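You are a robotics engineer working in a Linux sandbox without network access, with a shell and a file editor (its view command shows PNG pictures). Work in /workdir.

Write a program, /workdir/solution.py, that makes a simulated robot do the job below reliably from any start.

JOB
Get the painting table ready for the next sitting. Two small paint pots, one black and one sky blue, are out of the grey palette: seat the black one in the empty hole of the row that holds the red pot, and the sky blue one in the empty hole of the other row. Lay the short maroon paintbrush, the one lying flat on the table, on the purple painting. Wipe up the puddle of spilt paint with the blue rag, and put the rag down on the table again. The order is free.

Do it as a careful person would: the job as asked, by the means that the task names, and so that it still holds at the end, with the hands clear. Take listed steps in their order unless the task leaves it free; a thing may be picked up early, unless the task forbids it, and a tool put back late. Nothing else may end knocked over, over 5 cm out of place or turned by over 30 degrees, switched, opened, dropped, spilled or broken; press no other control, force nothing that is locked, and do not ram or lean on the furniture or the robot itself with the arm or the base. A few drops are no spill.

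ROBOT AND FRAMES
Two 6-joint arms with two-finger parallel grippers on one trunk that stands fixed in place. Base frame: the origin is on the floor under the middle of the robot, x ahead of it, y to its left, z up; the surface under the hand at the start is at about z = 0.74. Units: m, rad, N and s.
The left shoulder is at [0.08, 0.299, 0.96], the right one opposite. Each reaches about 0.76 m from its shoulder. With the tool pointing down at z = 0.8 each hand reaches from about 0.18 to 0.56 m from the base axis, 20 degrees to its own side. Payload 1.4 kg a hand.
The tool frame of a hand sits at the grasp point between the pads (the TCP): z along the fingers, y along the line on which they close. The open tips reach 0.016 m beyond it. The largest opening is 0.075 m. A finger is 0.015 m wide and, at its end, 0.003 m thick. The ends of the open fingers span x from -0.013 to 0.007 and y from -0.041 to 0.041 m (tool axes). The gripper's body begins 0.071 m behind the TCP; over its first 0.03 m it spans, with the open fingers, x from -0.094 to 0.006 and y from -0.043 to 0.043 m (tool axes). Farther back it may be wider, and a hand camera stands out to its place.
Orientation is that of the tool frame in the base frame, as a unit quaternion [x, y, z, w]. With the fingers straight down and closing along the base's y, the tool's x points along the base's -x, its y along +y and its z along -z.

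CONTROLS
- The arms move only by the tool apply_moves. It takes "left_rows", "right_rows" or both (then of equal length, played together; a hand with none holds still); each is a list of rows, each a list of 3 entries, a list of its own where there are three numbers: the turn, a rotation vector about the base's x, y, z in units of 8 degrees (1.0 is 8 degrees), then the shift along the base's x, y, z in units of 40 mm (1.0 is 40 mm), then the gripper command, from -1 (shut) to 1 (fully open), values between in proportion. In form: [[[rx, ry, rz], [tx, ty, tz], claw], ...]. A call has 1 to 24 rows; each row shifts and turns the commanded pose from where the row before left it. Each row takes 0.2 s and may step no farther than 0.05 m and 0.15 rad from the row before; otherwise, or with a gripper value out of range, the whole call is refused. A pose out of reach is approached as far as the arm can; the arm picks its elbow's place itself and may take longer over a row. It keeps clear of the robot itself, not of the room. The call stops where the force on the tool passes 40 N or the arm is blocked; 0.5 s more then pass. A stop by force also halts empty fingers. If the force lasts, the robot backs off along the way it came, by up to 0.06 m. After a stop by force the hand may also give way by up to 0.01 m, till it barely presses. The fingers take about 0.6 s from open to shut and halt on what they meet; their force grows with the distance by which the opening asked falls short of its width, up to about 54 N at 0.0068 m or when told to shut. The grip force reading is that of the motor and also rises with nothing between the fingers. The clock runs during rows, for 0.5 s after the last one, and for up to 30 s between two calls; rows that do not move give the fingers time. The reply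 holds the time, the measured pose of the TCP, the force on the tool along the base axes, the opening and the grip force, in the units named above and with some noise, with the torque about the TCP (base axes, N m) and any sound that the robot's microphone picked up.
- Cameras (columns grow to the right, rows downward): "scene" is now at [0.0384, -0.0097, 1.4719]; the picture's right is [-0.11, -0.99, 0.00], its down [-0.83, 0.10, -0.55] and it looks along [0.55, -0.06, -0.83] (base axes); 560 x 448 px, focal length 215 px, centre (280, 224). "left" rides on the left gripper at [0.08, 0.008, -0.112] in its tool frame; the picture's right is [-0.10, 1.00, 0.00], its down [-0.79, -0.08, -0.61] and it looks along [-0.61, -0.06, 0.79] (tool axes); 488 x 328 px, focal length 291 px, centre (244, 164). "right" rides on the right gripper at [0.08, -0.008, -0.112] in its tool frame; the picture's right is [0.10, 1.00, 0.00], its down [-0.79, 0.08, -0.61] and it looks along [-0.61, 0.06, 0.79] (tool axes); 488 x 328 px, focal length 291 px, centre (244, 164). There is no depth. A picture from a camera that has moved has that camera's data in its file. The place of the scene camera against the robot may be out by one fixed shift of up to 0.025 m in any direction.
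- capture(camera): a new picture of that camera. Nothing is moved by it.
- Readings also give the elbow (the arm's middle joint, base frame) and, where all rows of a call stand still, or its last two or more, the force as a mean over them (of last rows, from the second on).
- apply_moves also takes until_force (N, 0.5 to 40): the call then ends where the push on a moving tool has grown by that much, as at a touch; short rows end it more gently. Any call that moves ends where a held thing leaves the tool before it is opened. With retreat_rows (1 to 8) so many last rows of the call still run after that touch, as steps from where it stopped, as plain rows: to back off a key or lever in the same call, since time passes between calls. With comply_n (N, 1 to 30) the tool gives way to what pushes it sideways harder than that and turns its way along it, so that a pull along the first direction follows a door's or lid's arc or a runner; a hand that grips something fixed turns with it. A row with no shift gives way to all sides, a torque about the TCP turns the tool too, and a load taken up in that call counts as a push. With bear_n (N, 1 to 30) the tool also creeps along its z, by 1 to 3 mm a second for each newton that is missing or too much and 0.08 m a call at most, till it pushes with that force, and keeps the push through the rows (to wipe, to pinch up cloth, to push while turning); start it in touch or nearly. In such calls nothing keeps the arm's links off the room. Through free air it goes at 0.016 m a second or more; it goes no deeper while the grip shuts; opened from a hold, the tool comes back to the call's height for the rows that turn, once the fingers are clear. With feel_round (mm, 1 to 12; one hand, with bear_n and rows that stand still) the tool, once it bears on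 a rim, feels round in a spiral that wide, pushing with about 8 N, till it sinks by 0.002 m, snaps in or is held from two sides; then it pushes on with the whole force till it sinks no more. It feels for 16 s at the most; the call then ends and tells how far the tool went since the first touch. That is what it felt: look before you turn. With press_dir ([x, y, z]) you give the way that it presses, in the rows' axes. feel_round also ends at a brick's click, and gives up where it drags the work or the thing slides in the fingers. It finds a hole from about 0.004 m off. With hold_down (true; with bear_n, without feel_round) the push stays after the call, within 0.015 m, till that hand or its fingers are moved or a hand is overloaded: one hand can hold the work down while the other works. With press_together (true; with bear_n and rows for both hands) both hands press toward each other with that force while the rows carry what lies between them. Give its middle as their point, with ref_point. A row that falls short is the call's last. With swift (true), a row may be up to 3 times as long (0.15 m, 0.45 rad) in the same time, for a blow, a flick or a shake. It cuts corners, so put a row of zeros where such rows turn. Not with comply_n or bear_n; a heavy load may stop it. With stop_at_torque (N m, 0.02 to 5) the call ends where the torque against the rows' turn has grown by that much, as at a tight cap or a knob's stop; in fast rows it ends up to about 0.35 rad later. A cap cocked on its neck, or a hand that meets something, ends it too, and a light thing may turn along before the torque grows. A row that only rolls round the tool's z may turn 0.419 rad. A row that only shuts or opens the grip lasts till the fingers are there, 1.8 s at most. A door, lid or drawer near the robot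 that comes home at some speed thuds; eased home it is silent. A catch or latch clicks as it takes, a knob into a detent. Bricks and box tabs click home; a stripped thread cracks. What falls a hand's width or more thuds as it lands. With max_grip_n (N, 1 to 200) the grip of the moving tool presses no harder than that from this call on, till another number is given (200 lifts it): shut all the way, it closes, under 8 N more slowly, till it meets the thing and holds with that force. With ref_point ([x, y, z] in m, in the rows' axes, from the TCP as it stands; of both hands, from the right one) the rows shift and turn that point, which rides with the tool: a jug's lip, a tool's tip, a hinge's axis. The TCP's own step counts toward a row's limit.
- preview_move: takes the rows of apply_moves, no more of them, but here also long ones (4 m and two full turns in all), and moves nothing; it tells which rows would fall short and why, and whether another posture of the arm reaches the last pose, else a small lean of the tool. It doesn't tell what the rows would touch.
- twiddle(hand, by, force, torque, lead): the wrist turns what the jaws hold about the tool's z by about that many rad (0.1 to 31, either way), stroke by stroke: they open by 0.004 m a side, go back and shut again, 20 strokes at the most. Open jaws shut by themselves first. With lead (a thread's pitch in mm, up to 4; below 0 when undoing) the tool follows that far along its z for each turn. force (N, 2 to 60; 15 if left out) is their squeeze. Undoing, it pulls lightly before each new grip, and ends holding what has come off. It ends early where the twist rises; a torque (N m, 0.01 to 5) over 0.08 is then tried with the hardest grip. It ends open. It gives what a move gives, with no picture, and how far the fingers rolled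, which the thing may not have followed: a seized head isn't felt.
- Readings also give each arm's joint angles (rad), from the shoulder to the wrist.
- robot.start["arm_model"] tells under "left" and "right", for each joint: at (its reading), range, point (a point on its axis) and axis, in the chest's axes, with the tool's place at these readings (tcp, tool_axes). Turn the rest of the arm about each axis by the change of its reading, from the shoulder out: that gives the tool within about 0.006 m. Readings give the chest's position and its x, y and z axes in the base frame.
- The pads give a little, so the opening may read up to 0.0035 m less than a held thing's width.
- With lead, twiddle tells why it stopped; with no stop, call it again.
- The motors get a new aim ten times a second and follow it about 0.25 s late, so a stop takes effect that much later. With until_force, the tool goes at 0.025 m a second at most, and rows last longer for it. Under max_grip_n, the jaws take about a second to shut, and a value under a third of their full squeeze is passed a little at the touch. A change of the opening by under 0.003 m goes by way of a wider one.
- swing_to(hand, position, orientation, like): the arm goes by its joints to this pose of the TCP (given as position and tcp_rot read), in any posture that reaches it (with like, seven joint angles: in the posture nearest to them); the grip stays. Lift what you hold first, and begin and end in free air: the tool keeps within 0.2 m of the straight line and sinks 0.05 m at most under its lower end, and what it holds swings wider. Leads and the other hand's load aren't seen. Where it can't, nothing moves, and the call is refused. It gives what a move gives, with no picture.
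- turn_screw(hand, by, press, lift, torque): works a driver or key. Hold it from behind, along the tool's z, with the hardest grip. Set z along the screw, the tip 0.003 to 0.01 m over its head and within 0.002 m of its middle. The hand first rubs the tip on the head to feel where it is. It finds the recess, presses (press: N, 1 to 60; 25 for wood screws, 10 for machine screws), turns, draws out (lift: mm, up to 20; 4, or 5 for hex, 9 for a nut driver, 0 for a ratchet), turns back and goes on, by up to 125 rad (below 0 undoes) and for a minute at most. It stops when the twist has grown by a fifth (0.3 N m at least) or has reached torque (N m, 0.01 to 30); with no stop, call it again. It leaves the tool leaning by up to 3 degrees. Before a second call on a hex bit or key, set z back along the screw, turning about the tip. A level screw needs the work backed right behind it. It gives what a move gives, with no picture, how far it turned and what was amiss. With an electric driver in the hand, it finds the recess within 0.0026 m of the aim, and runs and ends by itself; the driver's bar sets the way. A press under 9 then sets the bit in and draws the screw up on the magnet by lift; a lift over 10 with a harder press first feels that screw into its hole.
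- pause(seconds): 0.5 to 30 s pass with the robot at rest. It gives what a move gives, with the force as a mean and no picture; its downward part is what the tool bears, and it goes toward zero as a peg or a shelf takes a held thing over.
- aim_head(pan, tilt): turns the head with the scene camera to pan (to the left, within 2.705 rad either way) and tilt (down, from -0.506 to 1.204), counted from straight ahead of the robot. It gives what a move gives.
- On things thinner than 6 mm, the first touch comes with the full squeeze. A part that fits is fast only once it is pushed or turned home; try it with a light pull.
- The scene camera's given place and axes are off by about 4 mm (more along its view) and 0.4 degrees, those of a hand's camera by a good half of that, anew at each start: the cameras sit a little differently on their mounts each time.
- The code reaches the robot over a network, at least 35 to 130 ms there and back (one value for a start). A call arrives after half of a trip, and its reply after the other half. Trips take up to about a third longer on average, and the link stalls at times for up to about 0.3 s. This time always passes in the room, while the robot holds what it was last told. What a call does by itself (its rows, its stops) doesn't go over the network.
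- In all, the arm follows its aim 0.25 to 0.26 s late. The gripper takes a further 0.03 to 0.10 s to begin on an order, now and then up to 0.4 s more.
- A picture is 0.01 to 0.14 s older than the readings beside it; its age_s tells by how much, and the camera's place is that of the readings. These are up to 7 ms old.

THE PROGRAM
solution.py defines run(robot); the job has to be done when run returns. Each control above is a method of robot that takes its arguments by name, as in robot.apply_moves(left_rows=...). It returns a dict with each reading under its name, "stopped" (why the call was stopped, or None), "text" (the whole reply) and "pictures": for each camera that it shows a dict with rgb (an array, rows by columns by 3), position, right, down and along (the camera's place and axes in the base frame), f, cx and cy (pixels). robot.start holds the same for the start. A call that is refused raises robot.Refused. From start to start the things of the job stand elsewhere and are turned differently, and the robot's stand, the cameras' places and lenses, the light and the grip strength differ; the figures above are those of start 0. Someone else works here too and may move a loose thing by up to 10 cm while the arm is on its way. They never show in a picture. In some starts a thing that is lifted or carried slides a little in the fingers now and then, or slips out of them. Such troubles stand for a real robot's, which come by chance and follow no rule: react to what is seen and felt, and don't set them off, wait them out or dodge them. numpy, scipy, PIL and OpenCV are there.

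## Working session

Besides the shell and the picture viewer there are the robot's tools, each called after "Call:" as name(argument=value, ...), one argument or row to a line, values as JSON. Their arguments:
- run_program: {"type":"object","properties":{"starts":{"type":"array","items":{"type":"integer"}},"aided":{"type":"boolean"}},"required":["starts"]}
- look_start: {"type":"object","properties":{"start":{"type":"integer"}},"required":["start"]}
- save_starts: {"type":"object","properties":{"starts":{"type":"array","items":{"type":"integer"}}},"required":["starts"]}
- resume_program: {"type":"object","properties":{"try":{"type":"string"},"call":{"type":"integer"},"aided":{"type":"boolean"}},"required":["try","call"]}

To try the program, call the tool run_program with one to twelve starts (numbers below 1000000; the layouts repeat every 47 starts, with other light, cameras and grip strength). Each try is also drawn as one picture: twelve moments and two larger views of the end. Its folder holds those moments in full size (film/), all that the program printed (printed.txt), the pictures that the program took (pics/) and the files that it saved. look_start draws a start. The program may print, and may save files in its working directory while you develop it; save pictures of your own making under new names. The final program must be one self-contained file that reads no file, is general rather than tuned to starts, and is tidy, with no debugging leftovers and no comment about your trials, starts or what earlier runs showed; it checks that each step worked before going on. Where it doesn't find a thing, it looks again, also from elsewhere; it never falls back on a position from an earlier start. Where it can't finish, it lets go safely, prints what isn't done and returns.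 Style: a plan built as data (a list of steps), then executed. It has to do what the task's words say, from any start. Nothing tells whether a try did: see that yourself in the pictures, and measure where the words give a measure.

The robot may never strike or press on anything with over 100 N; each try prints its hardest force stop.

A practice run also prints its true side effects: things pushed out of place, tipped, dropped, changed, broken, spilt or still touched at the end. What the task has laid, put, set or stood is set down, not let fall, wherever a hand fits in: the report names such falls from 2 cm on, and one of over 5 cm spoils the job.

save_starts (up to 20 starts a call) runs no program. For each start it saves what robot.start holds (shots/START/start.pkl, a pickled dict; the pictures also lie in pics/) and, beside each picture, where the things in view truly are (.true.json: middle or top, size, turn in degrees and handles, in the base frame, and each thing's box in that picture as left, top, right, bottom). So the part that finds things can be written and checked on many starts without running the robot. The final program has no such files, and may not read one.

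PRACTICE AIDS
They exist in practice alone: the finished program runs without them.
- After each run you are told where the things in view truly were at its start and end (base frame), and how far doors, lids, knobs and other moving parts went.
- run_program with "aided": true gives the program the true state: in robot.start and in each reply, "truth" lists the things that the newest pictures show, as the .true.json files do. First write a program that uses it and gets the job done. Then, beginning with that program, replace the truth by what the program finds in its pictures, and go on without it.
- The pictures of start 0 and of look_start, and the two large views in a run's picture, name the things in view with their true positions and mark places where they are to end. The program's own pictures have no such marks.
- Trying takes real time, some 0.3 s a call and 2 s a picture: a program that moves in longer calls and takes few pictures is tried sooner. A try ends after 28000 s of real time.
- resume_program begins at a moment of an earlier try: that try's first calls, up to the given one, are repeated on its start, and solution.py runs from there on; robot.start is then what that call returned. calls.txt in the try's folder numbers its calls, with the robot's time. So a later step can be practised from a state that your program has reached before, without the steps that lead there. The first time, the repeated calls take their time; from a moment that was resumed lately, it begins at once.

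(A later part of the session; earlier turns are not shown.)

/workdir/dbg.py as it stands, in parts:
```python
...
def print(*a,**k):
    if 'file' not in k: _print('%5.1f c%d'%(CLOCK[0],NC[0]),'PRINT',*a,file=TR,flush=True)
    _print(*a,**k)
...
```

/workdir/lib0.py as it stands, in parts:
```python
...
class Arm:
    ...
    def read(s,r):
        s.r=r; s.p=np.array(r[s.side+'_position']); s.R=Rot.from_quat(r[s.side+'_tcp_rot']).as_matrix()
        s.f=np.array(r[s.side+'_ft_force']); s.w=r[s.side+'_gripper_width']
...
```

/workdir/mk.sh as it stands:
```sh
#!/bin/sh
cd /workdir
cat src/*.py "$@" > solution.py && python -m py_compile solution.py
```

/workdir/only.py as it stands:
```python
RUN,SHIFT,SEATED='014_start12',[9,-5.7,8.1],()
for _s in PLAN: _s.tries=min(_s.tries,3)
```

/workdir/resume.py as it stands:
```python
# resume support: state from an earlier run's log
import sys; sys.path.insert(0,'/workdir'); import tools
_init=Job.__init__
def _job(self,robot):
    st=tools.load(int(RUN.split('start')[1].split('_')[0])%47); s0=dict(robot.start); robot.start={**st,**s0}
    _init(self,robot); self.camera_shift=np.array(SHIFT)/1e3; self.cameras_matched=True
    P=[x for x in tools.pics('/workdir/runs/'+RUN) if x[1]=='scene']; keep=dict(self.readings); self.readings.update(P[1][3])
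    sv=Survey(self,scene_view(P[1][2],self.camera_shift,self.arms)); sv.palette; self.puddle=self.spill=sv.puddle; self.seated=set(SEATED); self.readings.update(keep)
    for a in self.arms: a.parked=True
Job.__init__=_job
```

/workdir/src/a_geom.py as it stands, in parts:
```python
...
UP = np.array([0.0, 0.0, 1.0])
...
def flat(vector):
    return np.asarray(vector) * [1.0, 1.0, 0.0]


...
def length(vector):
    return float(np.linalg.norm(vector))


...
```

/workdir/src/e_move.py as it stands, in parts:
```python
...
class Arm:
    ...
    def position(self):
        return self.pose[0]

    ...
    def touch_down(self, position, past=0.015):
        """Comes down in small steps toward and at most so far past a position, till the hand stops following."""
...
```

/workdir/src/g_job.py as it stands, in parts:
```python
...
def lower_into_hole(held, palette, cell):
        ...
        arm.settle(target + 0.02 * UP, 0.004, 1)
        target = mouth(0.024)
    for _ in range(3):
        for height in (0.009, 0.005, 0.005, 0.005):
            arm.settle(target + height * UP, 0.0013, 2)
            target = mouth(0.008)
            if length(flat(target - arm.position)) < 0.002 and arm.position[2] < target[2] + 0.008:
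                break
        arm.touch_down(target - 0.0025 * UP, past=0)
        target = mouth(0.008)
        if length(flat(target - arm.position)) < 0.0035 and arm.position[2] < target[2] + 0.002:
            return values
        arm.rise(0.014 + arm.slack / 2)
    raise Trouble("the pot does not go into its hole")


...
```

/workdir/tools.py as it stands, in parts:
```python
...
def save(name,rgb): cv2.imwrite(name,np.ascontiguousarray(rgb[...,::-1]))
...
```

View /workdir/tmp/a.png

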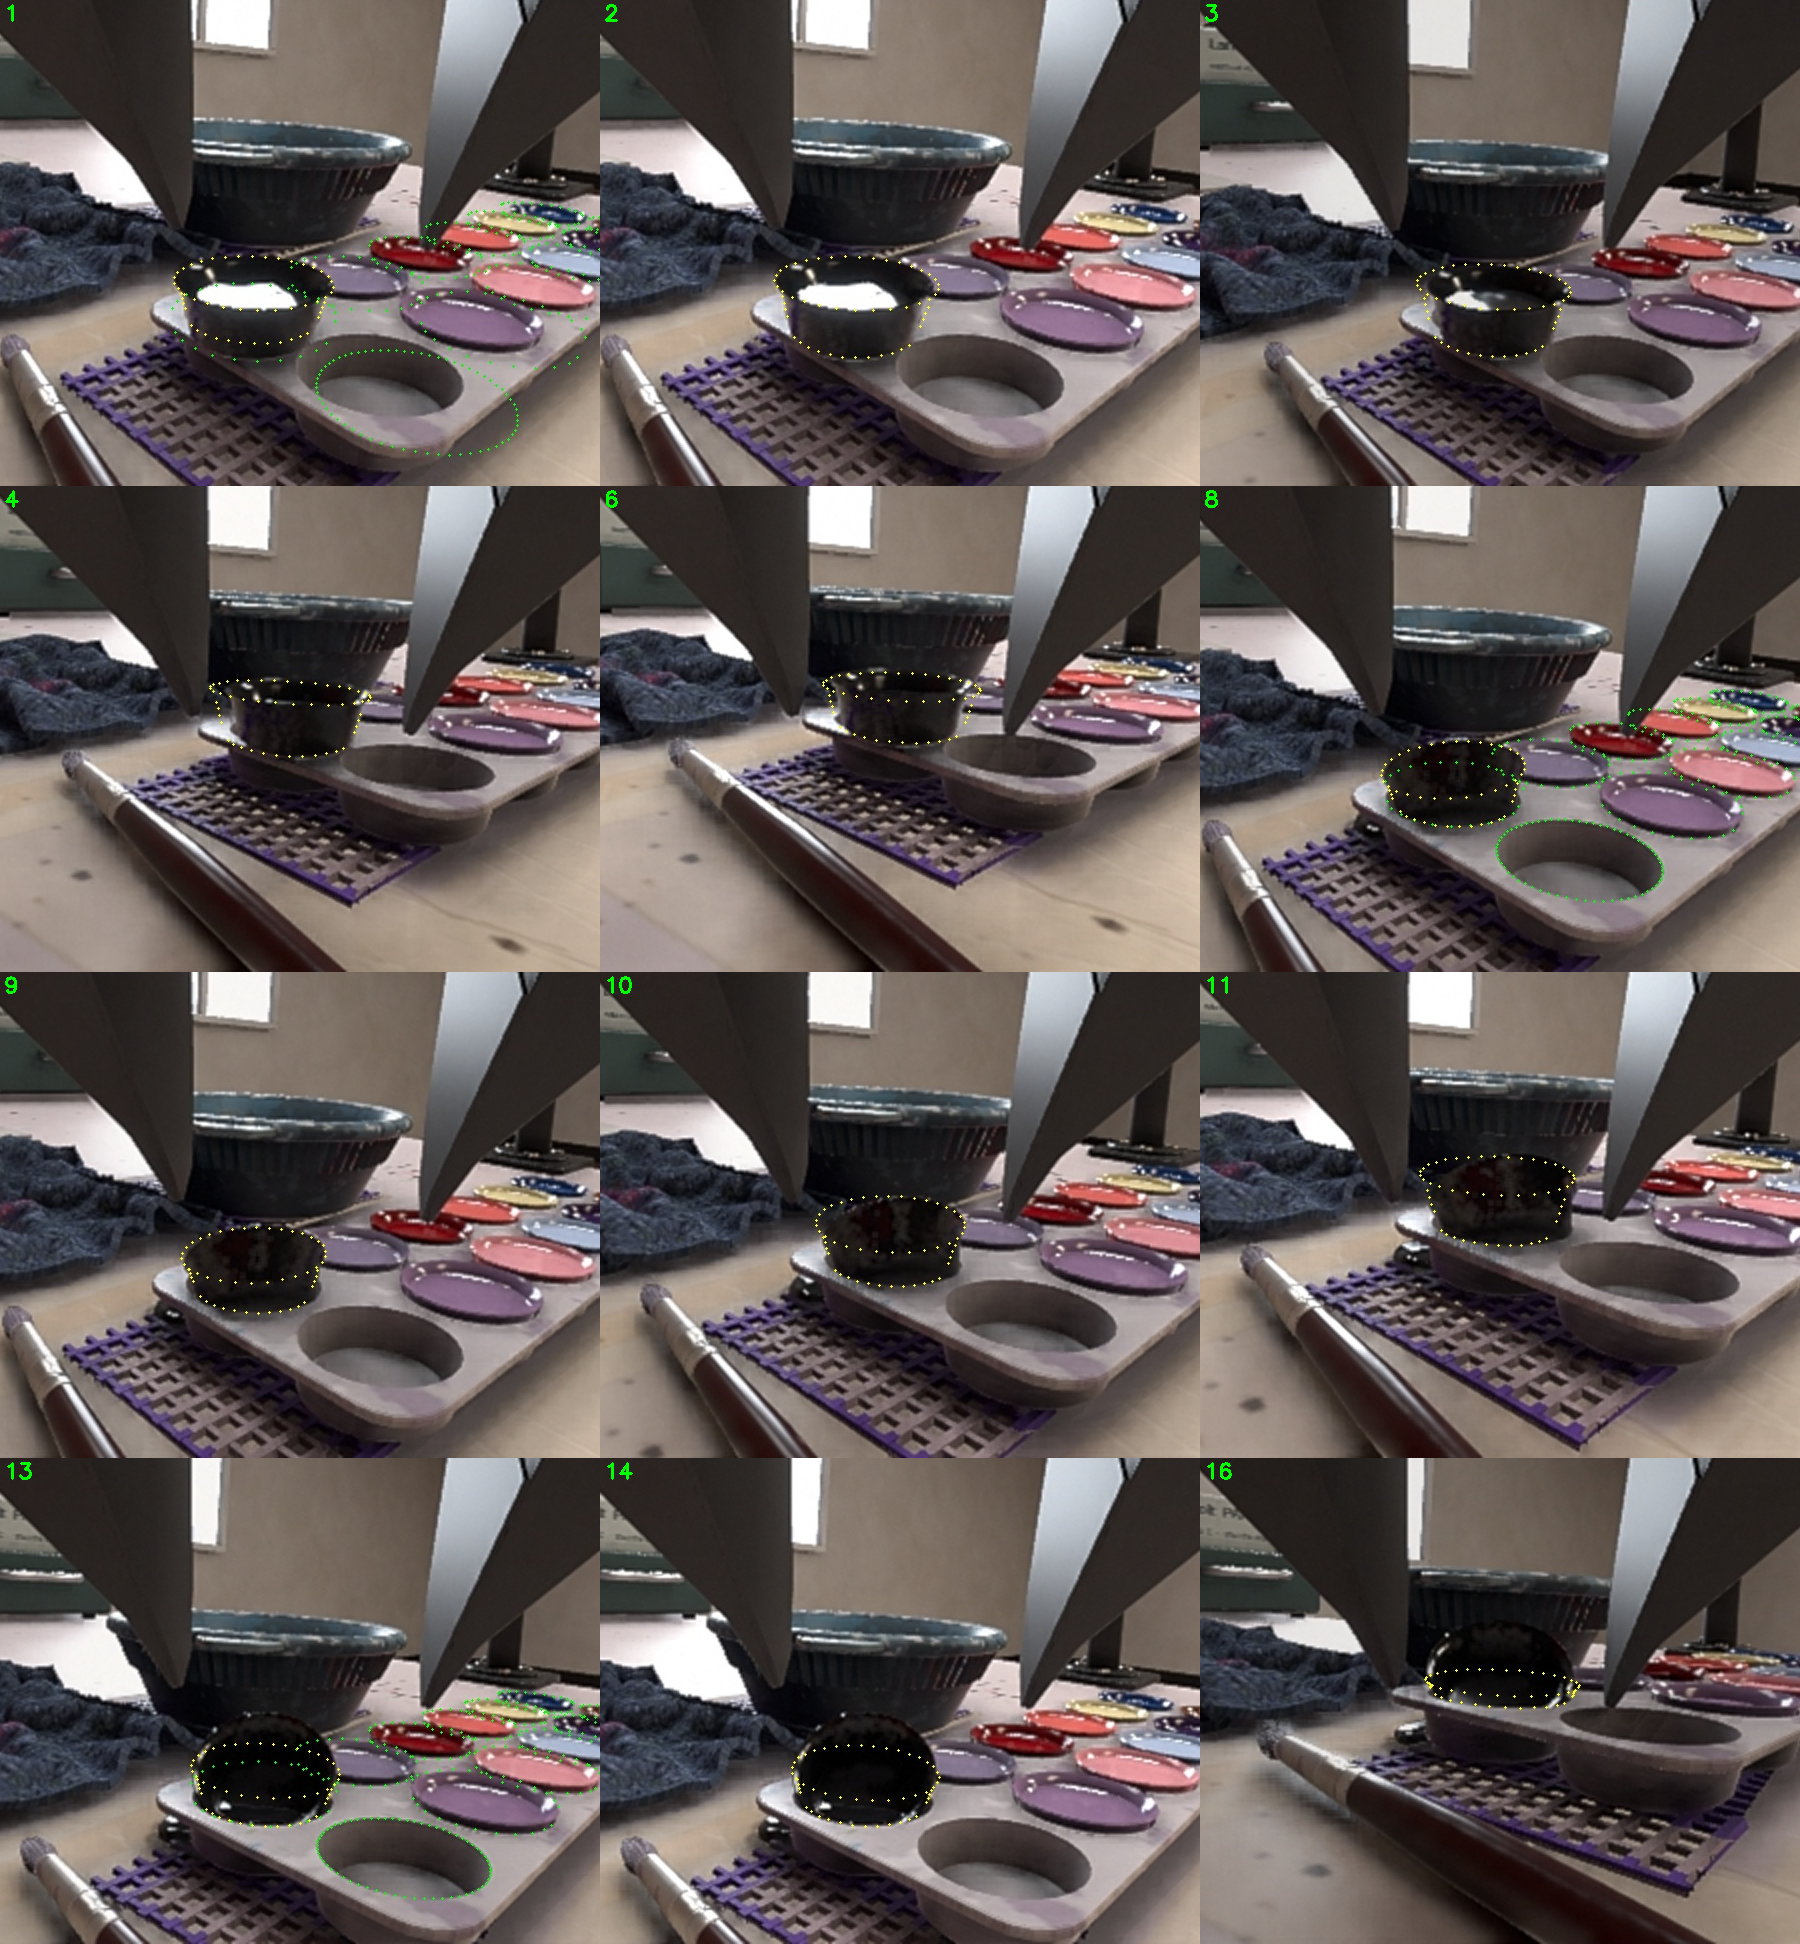

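```bash
cd /workdir && sed -n 1,75p src/a_geom.py && cat src/f_plan.py src/z_run.py
```

```text
"""Gets the painting table ready: seats two pots, lays the brush on the painting, wipes up the spill."""
import copy
import itertools
import math
import re
from dataclasses import dataclass, replace
from functools import cached_property

import cv2
import numpy as np
from scipy import ndimage
from scipy.optimize import minimize
from scipy.spatial.transform import Rotation

# Sizes of the things (m); heights are above the table.
TABLE_Z = 0.74
POT_RIM, POT_WALL, POT_FOOT, POT_HEIGHT = 0.019, 0.0182, 0.0144, 0.0135
CELL_PITCH, HOLE_RADIUS = 0.042, 0.0185
PALETTE_SIZE, PALETTE_TOP, SEATED_RIM = (0.256, 0.089), 0.015, 0.0185
BRUSH_LENGTH, BRUSH_THICKNESS = 0.2, 0.009
PAINTING_SIZE, PAINTING_TOP = (0.349, 0.283), 0.004

# The robot: places in the tool frame, and the plate that carries both arms in the base frame.
MAX_OPENING = 0.075
FINGER_END = np.array([(-16.0, 0, 1.7), (-4.4, 0, 14.5), (5.8, 0, 14.5), (6.5, 2.4, 14.8), (6.3, 5.6, -2.0)]) / 1000
FINGER_ROOT = np.array([(9, 22, -45), (9, 25, -65), (-45, 0, -35), (9, 0, -70)]) / 1000
HAND_CAMERA = np.array([0.08, 0.0, -0.112])
HAND_BODY = np.array([(0.094, y, -0.12) for y in (-0.02, 0.02)] + [(0.075, 0, -0.095), (0.04, 0, -0.15)]
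                     + [(x, y, -0.075) for x in (0.006, -0.094) for y in (-0.05, 0.05)]
                     + [(-0.044 + x, y, -0.17) for x in (-0.035, 0.035) for y in (-0.035, 0.035)])
PLATE_LOW, PLATE_HIGH = np.array([-0.08, -0.42, 0.87]), np.array([0.15, 0.42, 0.9])

UP = np.array([0.0, 0.0, 1.0])


class Trouble(Exception):
    """A step did not come out as planned."""


# ---------------------------------------------------------------- geometry

def turn(vector):
    return Rotation.from_rotvec(vector).as_matrix()


def turn_between(start, end):
    return Rotation.from_matrix(end @ start.T).as_rotvec()


def about(axis, angle):
    c, s = math.cos(angle), math.sin(angle)
    return np.array({"x": [[1, 0, 0], [0, c, -s], [0, s, c]],
                     "y": [[c, 0, s], [0, 1, 0], [-s, 0, c]],
                     "z": [[c, -s, 0], [s, c, 0], [0, 0, 1]]}[axis])


def heading_of(vector):
    return math.atan2(vector[1], vector[0])


def wrapped(angle):
    return (angle + math.pi) % (2 * math.pi) - math.pi


def towards(heading):
    return np.array([math.cos(heading), math.sin(heading), 0.0])


def flat(vector):
    return np.asarray(vector) * [1.0, 1.0, 0.0]


def at_height(point, height):
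    return np.array([point[0], point[1], TABLE_Z + height])



# ---------------------------------------------------------------- choosing grasps

RIM_IN_HAND = np.array([0.001, 0.0, 0.008])
BRUSH_IN_HAND = np.array([0.001, 0.0, 0.011])
POT_OPENING, BRUSH_OPENING, RAG_OPENING = 0.058, 0.032, 0.052
PINCH_HEIGHT = 0.017
AWKWARD = 2.4


def finger_room(position, axes, opening, obstacles):
    """The least level distance between the ends of the fingers and the obstacle points."""
    ends = np.array([(x, side * (opening / 2 + 0.002), z) for side in (-1, 1) for x, z in ((0.006, 0.016), (-0.004, 0.007))])
    gaps = flat(position + ends @ axes.T)[:, None] - flat(obstacles)
    return np.linalg.norm(gaps, axis=-1).min(initial=1.0)


def cheapest(options):
    return min(options, key=lambda option: option[0], default=None)


def cheapest_confirmed(options, confirmed):
    """The cheapest option that passes a test, of which only so many are made; failing that, the cheapest of all."""
    ranked = sorted(options, key=lambda option: option[0])
    return next((option for option in ranked[:80] if confirmed(*option[1:])), cheapest(ranked))


def tightness(chain, position, axes):
    """A cost for working near the limits of the arm; infinite beyond them."""
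    if not chain.can_work_at(position, axes, 0.08):
        return math.inf
    return 0.5 * (not chain.can_work_at(position, axes, 0.17)) + 0.15 * (not chain.can_work_at(position, axes, 0.28))


def pot_grasps(chain, rim, tilt, opening, obstacles):
    """The costs and the axes of the hand for the ways to hold a pot's rim at that place."""
    for skew in np.arange(-1.6, 1.61, 0.1):
        axes = tool_axes(heading_of(rim - chain.base) + skew, tilt)
        position = rim - axes @ RIM_IN_HAND
        cost = tightness(chain, position, axes) + 0.3 * abs(skew) + 0.8 * abs(tilt)
        if cost < math.inf:
            yield cost + 80 * max(0.012 - finger_room(position, axes, opening, obstacles), 0), axes


def plan_pot_move(arms, rim, obstacles, goal, goal_obstacles):
    """The cost, the arm, and its axes for picking a pot up and for setting it down at the goal; or None."""
    plans = []
    for arm, tilt in itertools.product(arms, np.arange(-9, 13) * 0.07):
        place = cheapest(pot_grasps(arm.chain, goal, tilt, 2 * POT_RIM, goal_obstacles))
        if place:
            plans += [(cost + place[0], arm, axes, place[1])
                      for cost, axes in pot_grasps(arm.chain, rim, tilt, POT_OPENING, obstacles)]
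    return cheapest_confirmed(plans, lambda arm, axes, _: arm.gets_to(rim - axes @ RIM_IN_HAND, axes))


@dataclass
class BrushGrasp:
    """How the hand holds the brush: its heading along it, its tilt and lean, and how far ahead the middle is."""
    arm: Arm
    heading: float
    tilt: float
    lean: float
    ahead: float

    def pose(self, middle, heading, lean):
        axes = tool_axes(heading, self.tilt, lean)
        return middle - self.ahead * towards(heading) - axes @ BRUSH_IN_HAND, axes


def plan_laying(grasp, painting):
    """The cost and the hand's pose that lay the brush well inside the painting's edges; or None."""
    grid = np.array([(x, y, 0) for x in np.arange(-0.16, 0.161, 0.01) for y in np.arange(-0.13, 0.131, 0.01)])
    middles = at_height(painting.middle, PAINTING_TOP + BRUSH_THICKNESS / 2) + grid @ about("z", painting.heading).T
    chain, options = grasp.arm.chain, []
    for heading in painting.heading + np.arange(24) * math.pi / 12:
        half = towards(heading) * BRUSH_LENGTH / 2
        margins = np.minimum(painting.margin(middles + half), painting.margin(middles - half))
        margins = np.minimum(margins + 0.01, painting.margin(middles))
        costs = 12 * np.maximum(0.07 - margins, 0) + 60 * np.maximum(0.025 - margins, 0)
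        for lean in (0.0, 0.3, -0.3, 0.55, -0.55, 0.72, -0.72):
            positions, axes = grasp.pose(middles, heading, lean)
            allowed = chain.reaches(positions, axes, 0.1) & (painting.margin(middles) > 0.01)
            if allowed.any():
                best = np.argmin(np.where(allowed, costs, np.inf))
                turning = abs(wrapped(heading - grasp.heading))
                options.append((costs[best] + 0.8 * abs(lean) + 0.05 * turning, positions[best], axes))
    return cheapest(options)


def plan_brush_move(arms, brush, obstacles, painting):
    """The grasp from which the brush can be laid best, or None."""
    grasps = []
    for arm, flip, tilt, lean, ahead in itertools.product(arms, (0, math.pi), (0.0, 0.25, 0.5, 0.7, -0.25, -0.5),
                                                          (0.0, 0.25, -0.25), (0.0, 0.03, 0.055, -0.03, -0.055)):
        grasp = BrushGrasp(arm, brush.heading + flip, tilt, lean, ahead)
        position, axes = grasp.pose(brush.middle, grasp.heading, lean)
        cost = tightness(arm.chain, position, axes) + 0.6 * abs(tilt) + 2 * abs(lean) + 10 * abs(ahead)
        if cost < math.inf:
            grasps.append((cost + 80 * max(0.012 - finger_room(position, axes, BRUSH_OPENING, obstacles), 0), grasp))
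    plans = []
    for cost, grasp in sorted(grasps, key=lambda option: option[0]):
        laying = plan_laying(grasp, painting) if len(plans) < 12 or cost < min(plan[0] for plan in plans) else None
        if laying:
            plans.append((cost + laying[0], grasp))
    best = cheapest_confirmed(plans, lambda grasp: grasp.arm.gets_to(*grasp.pose(brush.middle, grasp.heading, grasp.lean)))


def spiral_over(spill):
    """A path that widens from the middle of the spill's main part; each turn meets what the one before pushed out."""
    some = spill[::len(spill) // 200 + 1]
    close = np.linalg.norm(some[:, None] - some, axis=-1) < 0.08
    part = some[close[np.argmax(close.sum(axis=1))]]
    radius = np.clip(0.85 * np.linalg.norm(part - part.mean(axis=0), axis=1).max(), 0.03, 0.06)
    radii = np.minimum(np.arange(0, radius + 0.011, 0.01 / 16), radius)
    return at_height(part.mean(axis=0), PINCH_HEIGHT) + radii[:, None] * np.resize(circle(16), (len(radii), 3))


def plan_wiping(chain, spill):
    """The cost, the hand's axes and its path, which is drawn in toward its middle where the arm falls short."""
    path = spiral_over(spill)
    outward = unit(flat(path[0] - chain.base))
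    options = [(math.inf, None, None)]
    for tilt, shift in itertools.product(np.arange(-4, 9) * 0.1, (0.0, 0.025, -0.025, 0.05, -0.05)):
        axes = tool_axes(heading_of(outward), tilt)
        choices = np.linspace(path, np.broadcast_to(path[0] + shift * outward, path.shape), 12)
        allowed = chain.reaches(choices, axes, 0.08) & chain.reaches(choices + LIFT * UP, axes, 0.08)
        if allowed[-1].all():
            reached = choices[allowed.argmax(axis=0), np.arange(len(path))]
            options.append((0.8 * abs(tilt) + 12 * np.linalg.norm(reached - path, axis=1).max(), axes, reached))
    return cheapest(options)


def plan_look(chain, point):
    """The hand's pose from which its camera sees a wide piece of the table round a point, most nearly from above."""
    for tilt in np.arange(-4, 7) * 0.1:
        axes = tool_axes(heading_of(point - chain.base), tilt)
        position = point - axes @ (HAND_CAMERA + 0.36 * np.array([-0.5, 0, 0.87]))
        if chain.reaches(position, axes, 0.1):
            return position, axes
    raise Trouble("the hand finds no place to look from")


def plan_pinch(arm, top, rag):
    """The cost and the hand's pose for pinching the rag as far inside its edges as the arm reaches with ease."""
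    depths = ndimage.distance_transform_edt(rag) * top.step
    spots = at_height((0, 0), PINCH_HEIGHT) + flat(top.points[depths > 0.016])
    if not len(spots):
        return math.inf, None, None
    heading, options = heading_of(spots.mean(axis=0) - arm.chain.base), []
    costs = 25 * np.maximum(0.05 - depths[depths > 0.016], 0) + 3 * np.linalg.norm(spots - spots.mean(axis=0), axis=1)
    for tilt, spare in itertools.product(np.arange(-3, 10) * 0.095, (0.2, 0.08)):
        axes = tool_axes(heading, tilt)
        allowed = arm.chain.reaches(spots, axes, spare) & arm.chain.reaches(spots + 0.05 * UP, axes, spare)
        totals = np.where(allowed, costs + 0.8 * abs(tilt) - 2 * spare, np.inf)
        options.append((totals.min(), spots[np.argmin(totals)], axes))
    return cheapest(options)


# ---------------------------------------------------------------- the plan

@dataclass
class Step:
    name: str
    do: object
    is_done: object
    arguments: tuple = ()
    tries: int = 6


PLAN = [
    Step("match the cameras on the palette", match_cameras, lambda job: job.cameras_matched, tries=2),
    Step("mark the puddle's outline", mark_puddle, lambda job: job.puddle is not None, tries=1),
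    Step("seat the black pot in the red pot's row", seat_pot, pot_is_seated, (BLACK, RED_ROW)),
    Step("seat the sky blue pot in the other row", seat_pot, pot_is_seated, (SKY_BLUE, OTHER_ROW)),
    Step("lay the brush on the painting", lay_brush, brush_is_laid),
    Step("wipe up the puddle and put the rag down", wipe_puddle, puddle_is_gone, tries=5),
]


def guarded(job, name, action):
    """Runs an action; where it goes wrong, says so and frees the hands. Returns its result, or None."""
    try:
        return action()
    except (Trouble, job.robot.Refused) as trouble:
        print(f"{name}: {trouble}")
    for arm in job.arms:
        for _ in range(3):
            try:
                arm.let_go()
                break
            except (Trouble, job.robot.Refused) as trouble:
                print(f"letting go: {trouble}")
    return None


def run(robot):
    job = Job(robot)
    tries = {step.name: step.tries for step in PLAN}

    def open_steps():
        return (step for step in PLAN if not guarded(job, step.name, lambda: step.is_done(job, *step.arguments)))

    while step := next((step for step in open_steps() if tries[step.name]), None):
        tries[step.name] -= 1
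        guarded(job, step.name, lambda: step.do(job, *step.arguments))
        if not all(arm.parked for arm in job.arms):
            job.latest = None
    undone = [step.name for step in open_steps()]
    for arm in job.arms:
        guarded(job, "clear the hands", arm.park)
    print("Not done: " + "; ".join(undone) if undone else "The painting table is ready.")
```

```bash
cd /workdir && python -c "
from PIL import Image
a=Image.open('runs/016_start12/left_042.png');b=Image.open('runs/016_start12/left_045.png')
print(a.size,b.size)
w=Image.new('RGB',(a.width,a.height*2));w.paste(a,(0,0));w.paste(b,(0,a.height));w.save('tmp/a.png')"; cat dbg.py | head -120
```

```text
(380, 380) (380, 380)

# ---- debugging wrapper
import pickle, os, time, traceback
np.set_printoptions(suppress=True,linewidth=200)
LOG=[]; TR=open('trace.txt','w'); CLOCK=[0]; NP=[0]; NC=[0]
def note(*a): print('%5.1f c%d'%(CLOCK[0],NC[0]),*a,file=TR,flush=True)
def mm(v): return '['+' '.join('%.1f'%x for x in np.asarray(v)*1e3)+']'
def dg(v): return '['+' '.join('%.1f'%x for x in np.degrees(v))+']'
class Spy:
    def __init__(s,robot): s.robot=robot; s.start=robot.start; s.Refused=robot.Refused
    def __getattr__(s,name):
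        f=getattr(s.robot,name)
        def call(**kw):
            r=f(**kw); d=dict(r); NC[0]+=1; CLOCK[0]=d.get('clock',CLOCK[0])
            if name=='capture': NP[0]+=1
            if d.get('stopped'): note('STOPPED',d['stopped'])
            if 'sound' in d or 'thud' in d['text']: note('SOUND',d.get('sound') or d['text'][-150:])
            if name!='preview_move': LOG.append(('shot' if name=='capture' else 'move',d))
            return r
        return call
def dump(): pickle.dump(LOG,open('log.pkl','wb'))
def thing(r,name):
    for t in r['truth']:
        if t['name']==name: return t
def overlay(view,pixels,tag,col=(0,255,0)):
    if not hasattr(view,'im'): view.im=[cv2.resize(view.rgb.astype(np.uint8),None,fx=2,fy=2,interpolation=cv2.INTER_CUBIC),NP[0]-1]
    for x in np.clip(pixels,-999,9999): cv2.circle(view.im[0],tuple((x*2-.5).round().astype(int).tolist()),1,col,-1)
    cv2.imwrite('ov_%03d.jpg'%view.im[1],view.im[0][::-1,::-1,::-1] if view.rgb.shape[0]<400 else view.im[0][...,::-1])
def wrap_fn(name,after,owner=None):
    f=getattr(owner,name) if owner else globals()[name]
    def g(*a,**k):
        r=f(*a,**k); after(r,*a,**k); return r
    if owner: setattr(owner,name,g)
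    else: globals()[name]=g
def _pal(r,view,palette,pivot,start,reach):
    note(' p%d palette'%(NP[0]-1),None if r is None else dg(r[:3])+mm(r[3:]),'%d %d'%view.info)
    overlay(view,np.zeros((0,2)) if r is None else palette_outline(view.corrected(r,pivot),palette)[0],'')
def _pot(r,view,paint,guesses,spread,floor):
    note(' p%d pot'%(NP[0]-1),None if r is None else mm(r[0])+dg(r[1][:2,2]),'%d %d'%view.info,'guess',mm(guesses[0][:3]))
    overlay(view,pot_outline(view,*(r or (guesses[0][:3],np.eye(3))),floor)[0][::2],'',(255,0,0) if r is None else (255,255,0))
def _held(r,h,v):
    note('   held',mm(h.rim),dg(h.axes[:,2]),'%d %d'%v.info,'tcp',mm(h.arm.position)); p,R=h.arm.pose
    overlay(v,pot_outline(v,p+R@h.rim,R@h.axes)[0][::2],'',(255,255,0))
def _bar(b): return None if b is None else '%s h%.2f L%.0f'%(mm(b.middle),b.heading,b.size[0]*1e3)
def _brush(r,v,b,grip):
    note(' p%d brush'%(NP[0]-1),_bar(r),'%.2f'%v.info[0],_bar(v.info[1]))
    overlay(v,v.project(np.linspace(*(r or b).ends(),20)),'',(255,255,0) if r else (255,0,0))
def _top(top,masks,name):
    im=np.ascontiguousarray((np.nan_to_num(top.tone)*200).clip(0,255).astype(np.uint8)); k=max(1,480//len(im)); im=cv2.resize(im,None,fx=k,fy=k,interpolation=cv2.INTER_CUBIC)
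    for m,c in zip(masks,((0,255,0),(255,255,0))): cv2.drawContours(im,cv2.findContours(cv2.resize(m.astype(np.uint8),None,fx=k,fy=k,interpolation=0),cv2.RETR_LIST,1)[0],-1,c,1)
    cv2.imwrite('%s_%03d.png'%(name,NP[0]-1),im.transpose(1,0,2)[::-1,::-1,::-1])
def _left(r,job,arm): note(' p%d paint left'%(NP[0]-1),len(r)); _top(arm.info[0],arm.info[1:],'left')
wrap_fn('locate_palette',_pal); wrap_fn('fit_pot',_pot); wrap_fn('locate_brush',_brush); wrap_fn('paint_left',_left)
wrap_fn('pinch_rag',lambda arm,job:note('rag light',*arm.info))
wrap_fn('gets_to',lambda r,a,p,R:r or note('   no reach',a.side,mm(p),_eul(R)),Arm)
wrap_fn('settle',lambda r,a,p,*x:note('settle',mm(p),'err',mm(a.position-p),'lag',mm(a.position-a.aim[0])),Arm)
wrap_fn('touch_down',lambda r,a,p,**k:note('touch',mm(p),'err',mm(a.position-p),'lag',mm(a.position-a.aim[0]),'f',a.support),Arm)
wrap_fn('stroke',lambda r,a,c:note('stroke',len(c),mm(c[-1]),'err',mm(a.position-c[-1]),'w',a.opening,'f',a.support),Arm)
wrap_fn('grip',lambda r,a,o,*x:note('grip',a.side,'%.3f'%o,'->',a.opening,a.readings[a.side+'_finger_force'],mm(a.position)),Arm)
wrap_fn('see',_held,HeldPot)
wrap_fn('match_cameras',lambda r,j:note('shift',mm(j.camera_shift)))
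def _eul(R): h,l,t=Rotation.from_matrix(R@about('y',-math.pi)).as_euler('ZXY'); return 'h%.2f t%.2f l%.2f'%(h,-t,l)
wrap_fn('plan_pot_move',lambda r,arms,rim,o,goal,*a:note('PLAN pot',mm(rim),mm(goal),*(('%.2f'%r[0],r[1].side,_eul(r[2]),_eul(r[3])) if r else [None])))
wrap_fn('plan_brush_move',lambda g,arms,b,o,pa:note('PLAN brush',_bar(b),'on',_bar(pa),g and (g.arm.side,round(g.heading,2),g.tilt,g.lean,g.ahead)))
wrap_fn('plan_pinch',lambda r,arm,*a:r[0]<9 and note('PLAN pinch',arm.side,'%.2f'%r[0],mm(r[1]),_eul(r[2])))
wrap_fn('plan_wiping',lambda r,c,sp:r[0]<9 and note('PLAN wipe %.2f'%r[0],_eul(r[1]),len(sp),mm(sp.mean(0))))
def _laid(r,j): s=j.survey; note('laid?',r,_bar(s.brush),'%.2f'%s.top.score,s.brush and s.painting and mm(s.painting.margin(s.brush.ends())))
wrap_fn('brush_is_laid',_laid)
for _s in PLAN:
    _s.do=globals()[_s.do.__name__]; _s.is_done=globals().get(_s.is_done.__name__,_s.is_done)
_print=print
def print(*a,**k):
    if 'file' not in k: _print('%5.1f c%d'%(CLOCK[0],NC[0]),'PRINT',*a,file=TR,flush=True)
    _print(*a,**k)
_run=run
def run(robot):
    try: _run(Spy(robot))
    finally: dump()
wrap_fn('camera_offset',lambda r,*a:note('   camoff',None if r is None else mm(r)) if NP[0]<3 else 0)
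```

```bash
cd /workdir && python - <<'E'
import re
p='src/g_job.py'; s=open(p).read()
s=s.replace("arm.touch_down(target - 0.0025 * UP, past=0)","arm.touch_down(target + 0.0003 * UP, past=0)")
s=s.replace("if length(flat(target - arm.position)) < 0.0035 and arm.position[2] < target[2] + 0.002:","if length(flat(target - arm.position)) < 0.003 and arm.position[2] < target[2] + 0.0025:")
open(p,'w').write(s)
p='src/f_plan.py'; s=open(p).read()
s=s.replace("costs = 12 * np.maximum(0.07 - margins, 0) + 60 * np.maximum(0.025 - margins, 0)","costs = 12 * np.maximum(0.07 - margins, 0) + 60 * np.maximum(0.025 - margins, 0) + 3 * np.linalg.norm(grid, axis=1)")
open(p,'w').write(s)
E
echo "for _s in PLAN: _s.tries=min(_s.tries,3)" > only.py; ./mk.sh dbg.py only.py
```

```text
(no output)
```

View /workdir/tmp/a.png

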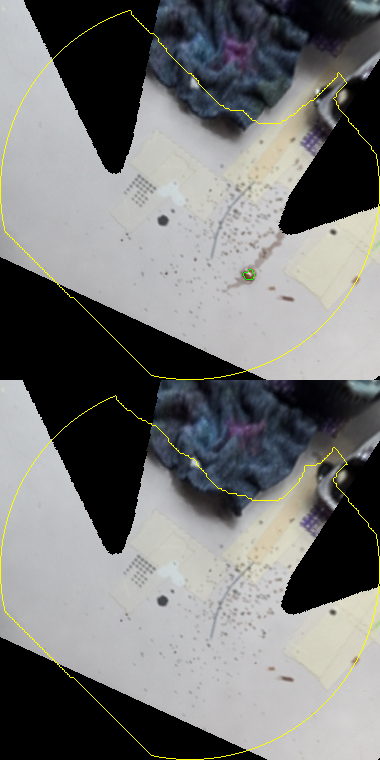

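```bash
cd /workdir && ls -l --time-style=full-iso runs/016_start12 | awk '{print $7,$9}' | sort | sed -n '1,4p;$p'; ls -l --time-style=full-iso runs/016_start12/pics | awk '{print $7,$9}' | sort | sed -n '2,3p;$p'; ls -l --time-style=full-iso tmp/a.png only.py resume.py; tail -3 runs/016_start12/calls.txt | cut -c1-200
```

```text
 
00:00:00.000000000 calls.txt
00:00:00.000000000 film.png
19:31:23.267176424 solution.py
20:30:49.701753441 film
00:00:00.000000000 086_scene.json
00:00:00.000000000 086_scene.png
00:00:00.000000000 396_scene.png
-rw-r--r-- 1 agent agent     41 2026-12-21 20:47:44.333028207 +0000 only.py
-rw-r--r-- 1 agent agent    694 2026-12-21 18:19:39.657482205 +0000 resume.py
-rw-r--r-- 1 agent agent 263475 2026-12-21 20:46:19.319046449 +0000 tmp/a.png
352 588.2 s apply_moves
353 589.3 s aim_head
354 589.4 s capture
```

```bash
cd /workdir && for d in runs/01[0-6]*; do echo $d $(stat -c %y $d/solution.py | cut -c12-19) $(stat -c %y $d/film | cut -c12-19) $(tail -1 $d/calls.txt | cut -c1-30) $(grep -c capture $d/calls.txt); done; nproc; uptime
```

```text
runs/010_start0 17:03:33 17:12:22 163 195.3 s apply_moves 36
runs/011_start0 17:16:16 17:21:50 104 165.7 s apply_moves 21
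runs/011_start4 17:16:18 17:36:21 320 359.4 s apply_moves 73
runs/012_start2 18:01:20 18:17:09 163 263.9 s capture 28
runs/013_start2 18:20:56 18:34:23 159 269.9 s apply_moves 28
runs/014_start1 18:36:48 19:00:36 265 464.2 s capture 45
runs/014_start12 18:36:46 18:48:33 179 329.6 s capture 38
runs/015_start1 19:18:14 19:23:21 703 90.0 s preview_move 0
runs/016_start12 19:31:23 20:30:49 354 589.4 s capture 63
2
 20:49:37 up  5:02,  0 users,  load average: 0.00, 0.02, 0.00
```

Call:
run_program(
  starts=[142,106],
)

```text
start 142: the program ran to its end; ended at 601 s after 382 calls; force stops 0; side effects: none; picture: runs/017_start142/film.png
truly, at the start (base frame, m): black paint pot middle [0.203, 0.373, 0.748], turned 90.0 degrees; near right palette socket top [0.491, 0.361, 0.743], turned -180.0 degrees; sky blue paint pot middle [0.304, 0.203, 0.748], turned -87.0 degrees; far right palette socket top [0.49, 0.319, 0.743], turned -180.0 degrees; short maroon paintbrush middle [0.251, 0.019, 0.744], turned -149.0 degrees; painted canvas panel middle [0.707, 0.033, 0.742], turned 134.0 degrees; paint rag middle [0.467, 0.53, 0.749]; painting table top [0.519, 0.315, 0.74], turned -180.0 degrees; grey paint pot middle [0.533, 0.36, 0.751], turned -32.0 degrees; mauve paint pot middle [0.532, 0.318, 0.751], turned 5.0 degrees; red paint pot middle [0.575, 0.359, 0.751], turned -69.0 degrees; pink paint pot middle [0.574, 0.317, 0.751], turned -32.0 degrees; rinse bowl middle [0.591, 0.463, 0.766], turned -145.0 degrees; paint palette middle [0.596, 0.338, 0.748], turned 179.0 degrees; coral paint pot middle [0.617, 0.359, 0.751], turned 5.0 degrees; ice blue paint pot middle [0.616, 0.317, 0.751], turned 116.0 degrees
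truly, at the end (base frame, m): black paint pot middle [0.535, 0.362, 0.762], turned -27.0 degrees; near right palette socket top [0.492, 0.362, 0.743], turned 180.0 degrees; sky blue paint pot middle [0.491, 0.32, 0.751], turned -26.0 degrees; far right palette socket top [0.491, 0.32, 0.743], turned 180.0 degrees; short maroon paintbrush middle [0.672, 0.006, 0.748], turned -93.0 degrees; painted canvas panel middle [0.706, 0.033, 0.742], turned 133.0 degrees; paint rag middle [0.468, 0.525, 0.749]; painting table top [0.519, 0.315, 0.74], turned -180.0 degrees
seat the black pot in the red pot's row: the pot does not go into its hole
seat the black pot in the red pot's row: the pot is no longer where it was seen
seat the black pot in the red pot's row: the pot is no longer where it was seen
Not done: seat the black pot in the red pot's row

start 106: the program ran to its end; ended at 294 s after 170 calls; force stops 0; side effects: none; picture: runs/017_start106/film.png
truly, at the start (base frame, m): black paint pot middle [0.503, 0.009, 0.748], turned -31.0 degrees; near right palette socket top [0.638, -0.056, 0.743], turned 135.0 degrees; sky blue paint pot middle [0.406, -0.071, 0.748], turned -131.0 degrees; far right palette socket top [0.608, -0.085, 0.743], turned 135.0 degrees; short maroon paintbrush middle [0.553, -0.05, 0.744], turned 36.0 degrees; painted canvas panel middle [0.394, -0.405, 0.742], turned 135.0 degrees; paint rag middle [0.74, 0.08, 0.749]; painting table top [0.625, -0.109, 0.74], turned 135.0 degrees; mauve paint pot middle [0.637, -0.116, 0.751], turned -40.0 degrees; pink paint pot middle [0.666, -0.146, 0.751], turned -77.0 degrees; grey paint pot middle [0.667, -0.087, 0.751], turned -77.0 degrees; ice blue paint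 pot middle [0.695, -0.176, 0.751], turned 71.0 degrees; paint palette middle [0.695, -0.147, 0.748], turned 134.0 degrees; red paint pot middle [0.696, -0.117, 0.751], turned -114.0 degrees; violet paint pot middle [0.724, -0.207, 0.751], turned -3.0 degrees; coral paint pot middle [0.725, -0.147, 0.751], turned -40.0 degrees
truly, at the end (base frame, m): black paint pot middle [0.637, -0.057, 0.751], turned -70.0 degrees; near right palette socket top [0.638, -0.057, 0.743], turned 135.0 degrees; sky blue paint pot middle [0.607, -0.086, 0.751], turned -161.0 degrees; far right palette socket top [0.607, -0.086, 0.743], turned 135.0 degrees; short maroon paintbrush middle [0.417, -0.394, 0.748], turned 31.0 degrees; painted canvas panel middle [0.393, -0.403, 0.742], turned 135.0 degrees; paint rag middle [0.743, 0.079, 0.748]; painting table top [0.625, -0.109, 0.74], turned 135.0 degrees; tablet middle [0.571, 0.541, 1.034], turned 137.0 degrees
The painting table is ready.
```

```bash
cd /workdir; for d in runs/017*; do echo $d $(stat -c %y $d/film | cut -c12-19); done; cut -c1-200 runs/017_start142/trace.txt | head -110
```

```text
runs/017_start106 21:17:31
runs/017_start142 21:39:51
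 20.1 c10    camoff [-0.4 1.6 -0.0]
 20.1 c10  p1 palette [-0.6 1.5 -0.5][-8.2 -0.5 -3.2] 368 213
 20.1 c10 shift [6.6 -0.6 -1.4]
 28.5 c16    no reach left [221.0 372.9 761.6] h1.33 t0.14 l0.00
 28.5 c17    no reach left [221.0 372.9 761.6] h1.43 t0.14 l0.00
 28.5 c18    no reach left [221.1 373.4 761.6] h1.23 t0.07 l0.00
 28.5 c19    no reach left [221.0 372.9 761.6] h1.53 t0.14 l0.00
 28.5 c20    no reach left [221.1 373.4 761.6] h1.33 t0.07 l0.00
 28.5 c21    no reach left [221.0 372.9 761.6] h1.63 t0.14 l-0.00
 28.5 c22    no reach left [220.9 372.3 761.5] h1.43 t0.21 l0.00
 28.5 c23    no reach left [221.1 373.4 761.6] h1.43 t0.07 l0.00
 28.5 c24    no reach left [220.9 373.1 761.6] h-0.87 t0.14 l0.00
 28.5 c25    no reach left [221.0 372.9 761.6] h1.73 t0.14 l0.00
 28.5 c26    no reach left [221.0 372.3 761.5] h1.53 t0.21 l0.00
 28.5 c27    no reach left [221.0 373.4 761.6] h1.53 t0.07 l-0.00
 28.5 c28    no reach left [220.9 373.1 761.6] h-0.97 t0.14 l0.00
 28.5 c29    no reach left [221.0 372.9 761.6] h1.83 t0.14 l0.00
 28.5 c30    no reach left [220.5 373.5 761.5] h-0.77 t0.21 l0.00
 28.5 c31    no reach left [221.0 372.3 761.5] h1.63 t0.21 l0.00
 28.5 c32    no reach left [221.0 373.4 761.6] h1.63 t0.07 l0.00
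 28.5 c33    no reach left [220.9 373.1 761.6] h-1.07 t0.14 l0.00
 28.5 c34    no reach left [220.6 373.5 761.5] h-0.87 t0.21 l0.00
 28.5 c35    no reach left [221.1 372.3 761.5] h1.73 t0.21 l0.00
 28.5 c36    no reach left [221.3 372.7 761.6] h-0.87 t0.07 l0.00
 28.5 c37    no reach left [220.9 373.4 761.6] h1.73 t0.07 l0.00
 28.5 c38    no reach left [221.0 373.1 761.6] h-1.17 t0.14 l0.00
 28.5 c39    no reach left [220.9 371.8 761.5] h1.53 t0.28 l0.00
 28.5 c40    no reach left [221.2 372.6 761.6] h-0.97 t0.07 l0.00
 28.5 c41    no reach left [220.9 373.4 761.6] h1.83 t0.07 l-0.00
 28.5 c42    no reach left [221.1 371.8 761.5] h1.63 t0.28 l0.00
 28.5 c43    no reach left [221.2 372.6 761.6] h-1.07 t0.07 l0.00
 28.5 c44    no reach left [220.8 373.4 761.6] h1.93 t0.07 l0.00
 28.5 c45    no reach left [221.2 372.6 761.6] h-1.17 t0.07 l0.00
 28.5 c46    no reach left [220.9 371.2 761.4] h1.53 t0.35 l0.00
 28.5 c47    no reach left [221.1 371.2 761.4] h1.63 t0.35 l0.00
 28.5 c48    no reach left [220.9 370.7 761.2] h1.53 t0.42 l0.00
 28.5 c49    no reach left [221.3 373.9 761.5] h1.23 t-0.00 l0.00
 28.5 c50    no reach left [221.1 370.7 761.2] h1.63 t0.42 l0.00
 28.5 c51    no reach left [221.2 374.0 761.5] h1.33 t-0.00 l0.00
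 28.5 c52    no reach left [221.1 374.0 761.5] h1.43 t-0.00 l0.00
 28.5 c53    no reach left [222.4 375.9 760.9] h1.13 t-0.28 l0.00
 28.5 c54    no reach left [220.9 370.1 761.0] h1.53 t0.49 l0.00
 28.5 c55    no reach left [221.0 374.0 761.5] h1.53 t-0.00 l0.00
 28.5 c56    no reach left [222.1 376.0 760.9] h1.23 t-0.28 l0.00
 28.5 c57    no reach left [221.2 370.1 761.0] h1.63 t0.49 l0.00
 28.5 c58 PLAN pot [221.0 373.0 753.5] [531.0 359.5 765.5] 2.21 left h0.43 t-0.42 l0.00 h-1.47 t-0.42 l0.00
 44.3 c62  p3 pot [198.6 377.2 749.3][-0.0 0.0] 64 61 guess [221.0 373.0 753.5]
 47.7 c65 settle [205.7 380.5 773.9] err [-0.0 0.3 0.0] lag [3.0 -0.4 0.9]
 47.7 c66  p4 pot [197.0 377.3 751.2][-0.2 -0.1] 64 63 guess [198.6 377.2 749.3]
 48.9 c67 settle [200.7 379.0 758.1] err [0.5 -0.5 -0.2] lag [3.5 -1.0 0.7]
 48.9 c68  p5 pot [196.8 376.7 751.7][0.3 0.2] 64 64 guess [197.0 377.3 751.2]
 51.9 c69 grip left 0.000 -> 0.0349 16.1 [198.8 378.6 757.0]
 52.9 c71    held [0.3 0.0 6.5] [23.6 -0.1 -52.2] 35 35 tcp [196.2 377.4 790.9]
 58.2 c73    held [0.3 0.0 6.5] [23.6 -0.1 -52.2] 34 14 tcp [532.5 357.5 799.2]
 58.2 c73  p7 palette [0.7 0.6 0.1][-3.9 3.4 -5.1] 120 102
 60.9 c74 settle [535.3 353.1 788.4] err [-0.3 1.2 0.4] lag [0.9 2.1 3.3]
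 60.9 c75    held [0.3 0.0 6.5] [23.6 -0.1 -52.2] 34 15 tcp [535.0 354.3 788.8]
 60.9 c75  p8 palette [0.8 0.7 -0.0][-3.7 4.0 -4.8] 103 89
 62.9 c76 settle [535.3 352.4 784.0] err [-0.1 -0.4 -0.0] lag [0.8 1.7 3.3]
 62.9 c77    held [0.3 0.0 6.5] [23.6 -0.1 -52.2] 35 20 tcp [535.2 352.0 784.0]
 62.9 c77  p9 palette [0.8 1.0 -0.1][-3.5 4.6 -4.5] 97 85
 67.1 c81 touch [535.2 351.8 779.1] err [2.3 0.4 1.3] lag [6.1 1.8 11.7] f 3.2
 67.1 c82    held [0.3 0.0 6.5] [23.6 -0.1 -52.2] 35 16 tcp [537.5 352.2 780.4]
 67.1 c82  p10 palette [0.9 1.6 -0.2][-3.4 3.7 -3.1] 92 79
 71.2 c85 settle [534.9 352.3 786.3] err [0.1 -0.7 0.0] lag [3.1 -0.4 3.7]
 71.2 c86    held [-0.9 0.0 5.7] [24.1 -0.1 -52.0] 33 22 tcp [535.0 351.6 786.3]
 71.2 c86  p11 palette [1.7 0.7 0.1][-3.6 1.3 -4.9] 120 106
 74.1 c88 settle [534.8 356.3 783.9] err [-1.8 0.1 -1.6] lag [-0.2 -1.5 0.2]
 74.1 c89    held [-0.9 0.0 5.7] [24.1 -0.1 -52.0] 33 13 tcp [533.0 356.4 782.3]
 74.1 c89  p12 palette [1.6 1.1 -0.3][-2.9 1.2 -3.9] 86 71
 78.5 c93 touch [534.3 356.4 778.2] err [0.2 0.2 -0.0] lag [1.5 -1.7 8.1] f 2.5
 78.5 c94    held [-0.9 0.0 5.7] [24.1 -0.1 -52.0] 33 14 tcp [534.5 356.6 778.2]
 78.5 c94  p13 palette [0.9 1.4 -0.2][-3.7 1.6 -3.5] 86 78
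 81.0 c95 grip left 0.045 -> 0.0447 0.0 [533.6 357.2 776.9]
 82.9 c98  p14 palette [0.9 0.6 0.0][-4.0 -0.2 -5.7] 116 85
 82.9 c98  p14 pot [532.1 360.8 766.0][-2.9 -13.2] 104 69 guess [531.0 359.5 758.5]
 82.9 c99  p15 pot [536.5 359.8 774.6][-1.0 1.0] 64 47 guess [536.1 360.9 771.8]
 88.0 c102 settle [537.4 351.9 799.1] err [-1.7 -1.0 -4.1] lag [-0.9 -1.3 -2.7]
 88.0 c103  p16 pot [535.4 358.0 769.6][-0.9 0.0] 64 47 guess [536.5 359.8 774.6]
 90.2 c105 settle [535.9 353.8 776.4] err [0.9 0.1 -0.1] lag [3.8 -1.3 5.2]
 90.2 c106  p17 pot [535.2 357.7 771.7][-0.3 -0.2] 57 36 guess [535.4 358.0 769.6]
 90.2 c106 settle [535.5 353.5 778.6] err [1.3 0.4 -2.3] lag [3.8 -1.3 5.2]
 90.2 c107  p18 pot [535.3 357.5 771.5][-0.5 -0.0] 59 38 guess [535.2 357.7 771.7]
 90.2 c107 settle [535.6 353.3 778.3] err [1.2 0.6 -2.0] lag [3.8 -1.3 5.2]
 90.2 c108  p19 pot [535.3 357.5 771.3][-0.7 0.1] 59 42 guess [535.3 357.5 771.5]
 90.2 c108 settle [535.6 353.3 778.2] err [1.2 0.6 -1.9] lag [3.8 -1.3 5.2]
 90.2 c109  p20 pot [535.1 357.4 771.2][-0.7 0.2] 59 39 guess [535.3 357.5 771.3]
 98.0 c110 grip left 0.000 -> 0.0349 16.5 [534.6 354.2 778.7]
 99.5 c112    held [1.2 -0.0 6.1] [23.8 0.2 -52.1] 34 14 tcp [528.5 356.1 807.0]
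 99.5 c113    held [1.2 -0.0 6.1] [23.8 0.2 -52.1] 34 15 tcp [528.5 356.1 807.0]
 99.5 c113  p22 palette [1.6 0.4 0.3][-4.1 -0.9 -6.4] 117 96
104.8 c115 settle [536.1 356.3 788.8] err [3.3 -0.4 1.5] lag [3.2 -0.2 4.5]
104.8 c116    held [1.2 -0.0 6.1] [23.8 0.2 -52.1] 34 19 tcp [539.4 355.9 790.3]
104.8 c116  p23 palette [1.7 0.9 0.0][-4.1 0.5 -3.9] 111 92
107.1 c117 settle [535.6 354.9 782.3] err [0.5 0.2 -0.8] lag [3.8 0.1 3.6]
107.1 c118    held [1.2 -0.0 6.1] [23.8 0.2 -52.1] 35 18 tcp [536.1 355.1 781.5]
107.1 c118  p24 palette [1.1 2.5 0.2][-4.0 2.1 -0.5] 96 79
111.9 c122 touch [536.1 353.5 774.2] err [1.0 1.3 4.8] lag [5.8 3.0 13.1] f 4.9
111.9 c123    held [1.2 -0.0 6.1] [23.8 0.2 -52.1] 34 13 tcp [537.1 354.8 779.0]
111.9 c123  p25 palette [0.8 3.1 -0.1][-4.3 3.1 0.8] 94 83
116.4 c126 settle [536.4 352.4 781.6] err [0.9 -0.1 2.1] lag [2.9 0.4 6.1]
116.4 c127    held [1.2 -0.0 6.1] [23.8 0.2 -52.1] 34 19 tcp [537.3 352.3 783.7]
116.4 c127  p26 palette [1.0 1.4 -0.1][-3.8 3.2 -3.4] 103 84
121.1 c131 touch [535.4 352.4 777.2] err [1.3 0.5 1.3] lag [4.6 1.6 12.9] f 3.7
121.1 c132    held [1.2 -0.0 6.1] [23.8 0.2 -52.1] 35 14 tcp [536.7 352.9 778.5]
121.1 c132  p27 palette [1.2 2.6 0.0][-4.6 3.3 -0.2] 94 75
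125.5 c135 settle [536.5 352.2 782.7] err [-0.4 -0.4 0.0] lag [2.2 1.0 4.0]
125.5 c136    held [1.2 -0.0 6.1] [23.8 0.2 -52.1] 37 13 tcp [536.1 351.8 782.7]
125.5 c136  p28 palette [1.0 2.7 0.0][-4.3 3.9 -0.5] 98 74
128.7 c138 settle [536.4 351.7 778.9] err [-0.3 0.5 0.3] lag [1.5 1.6 6.6]
```

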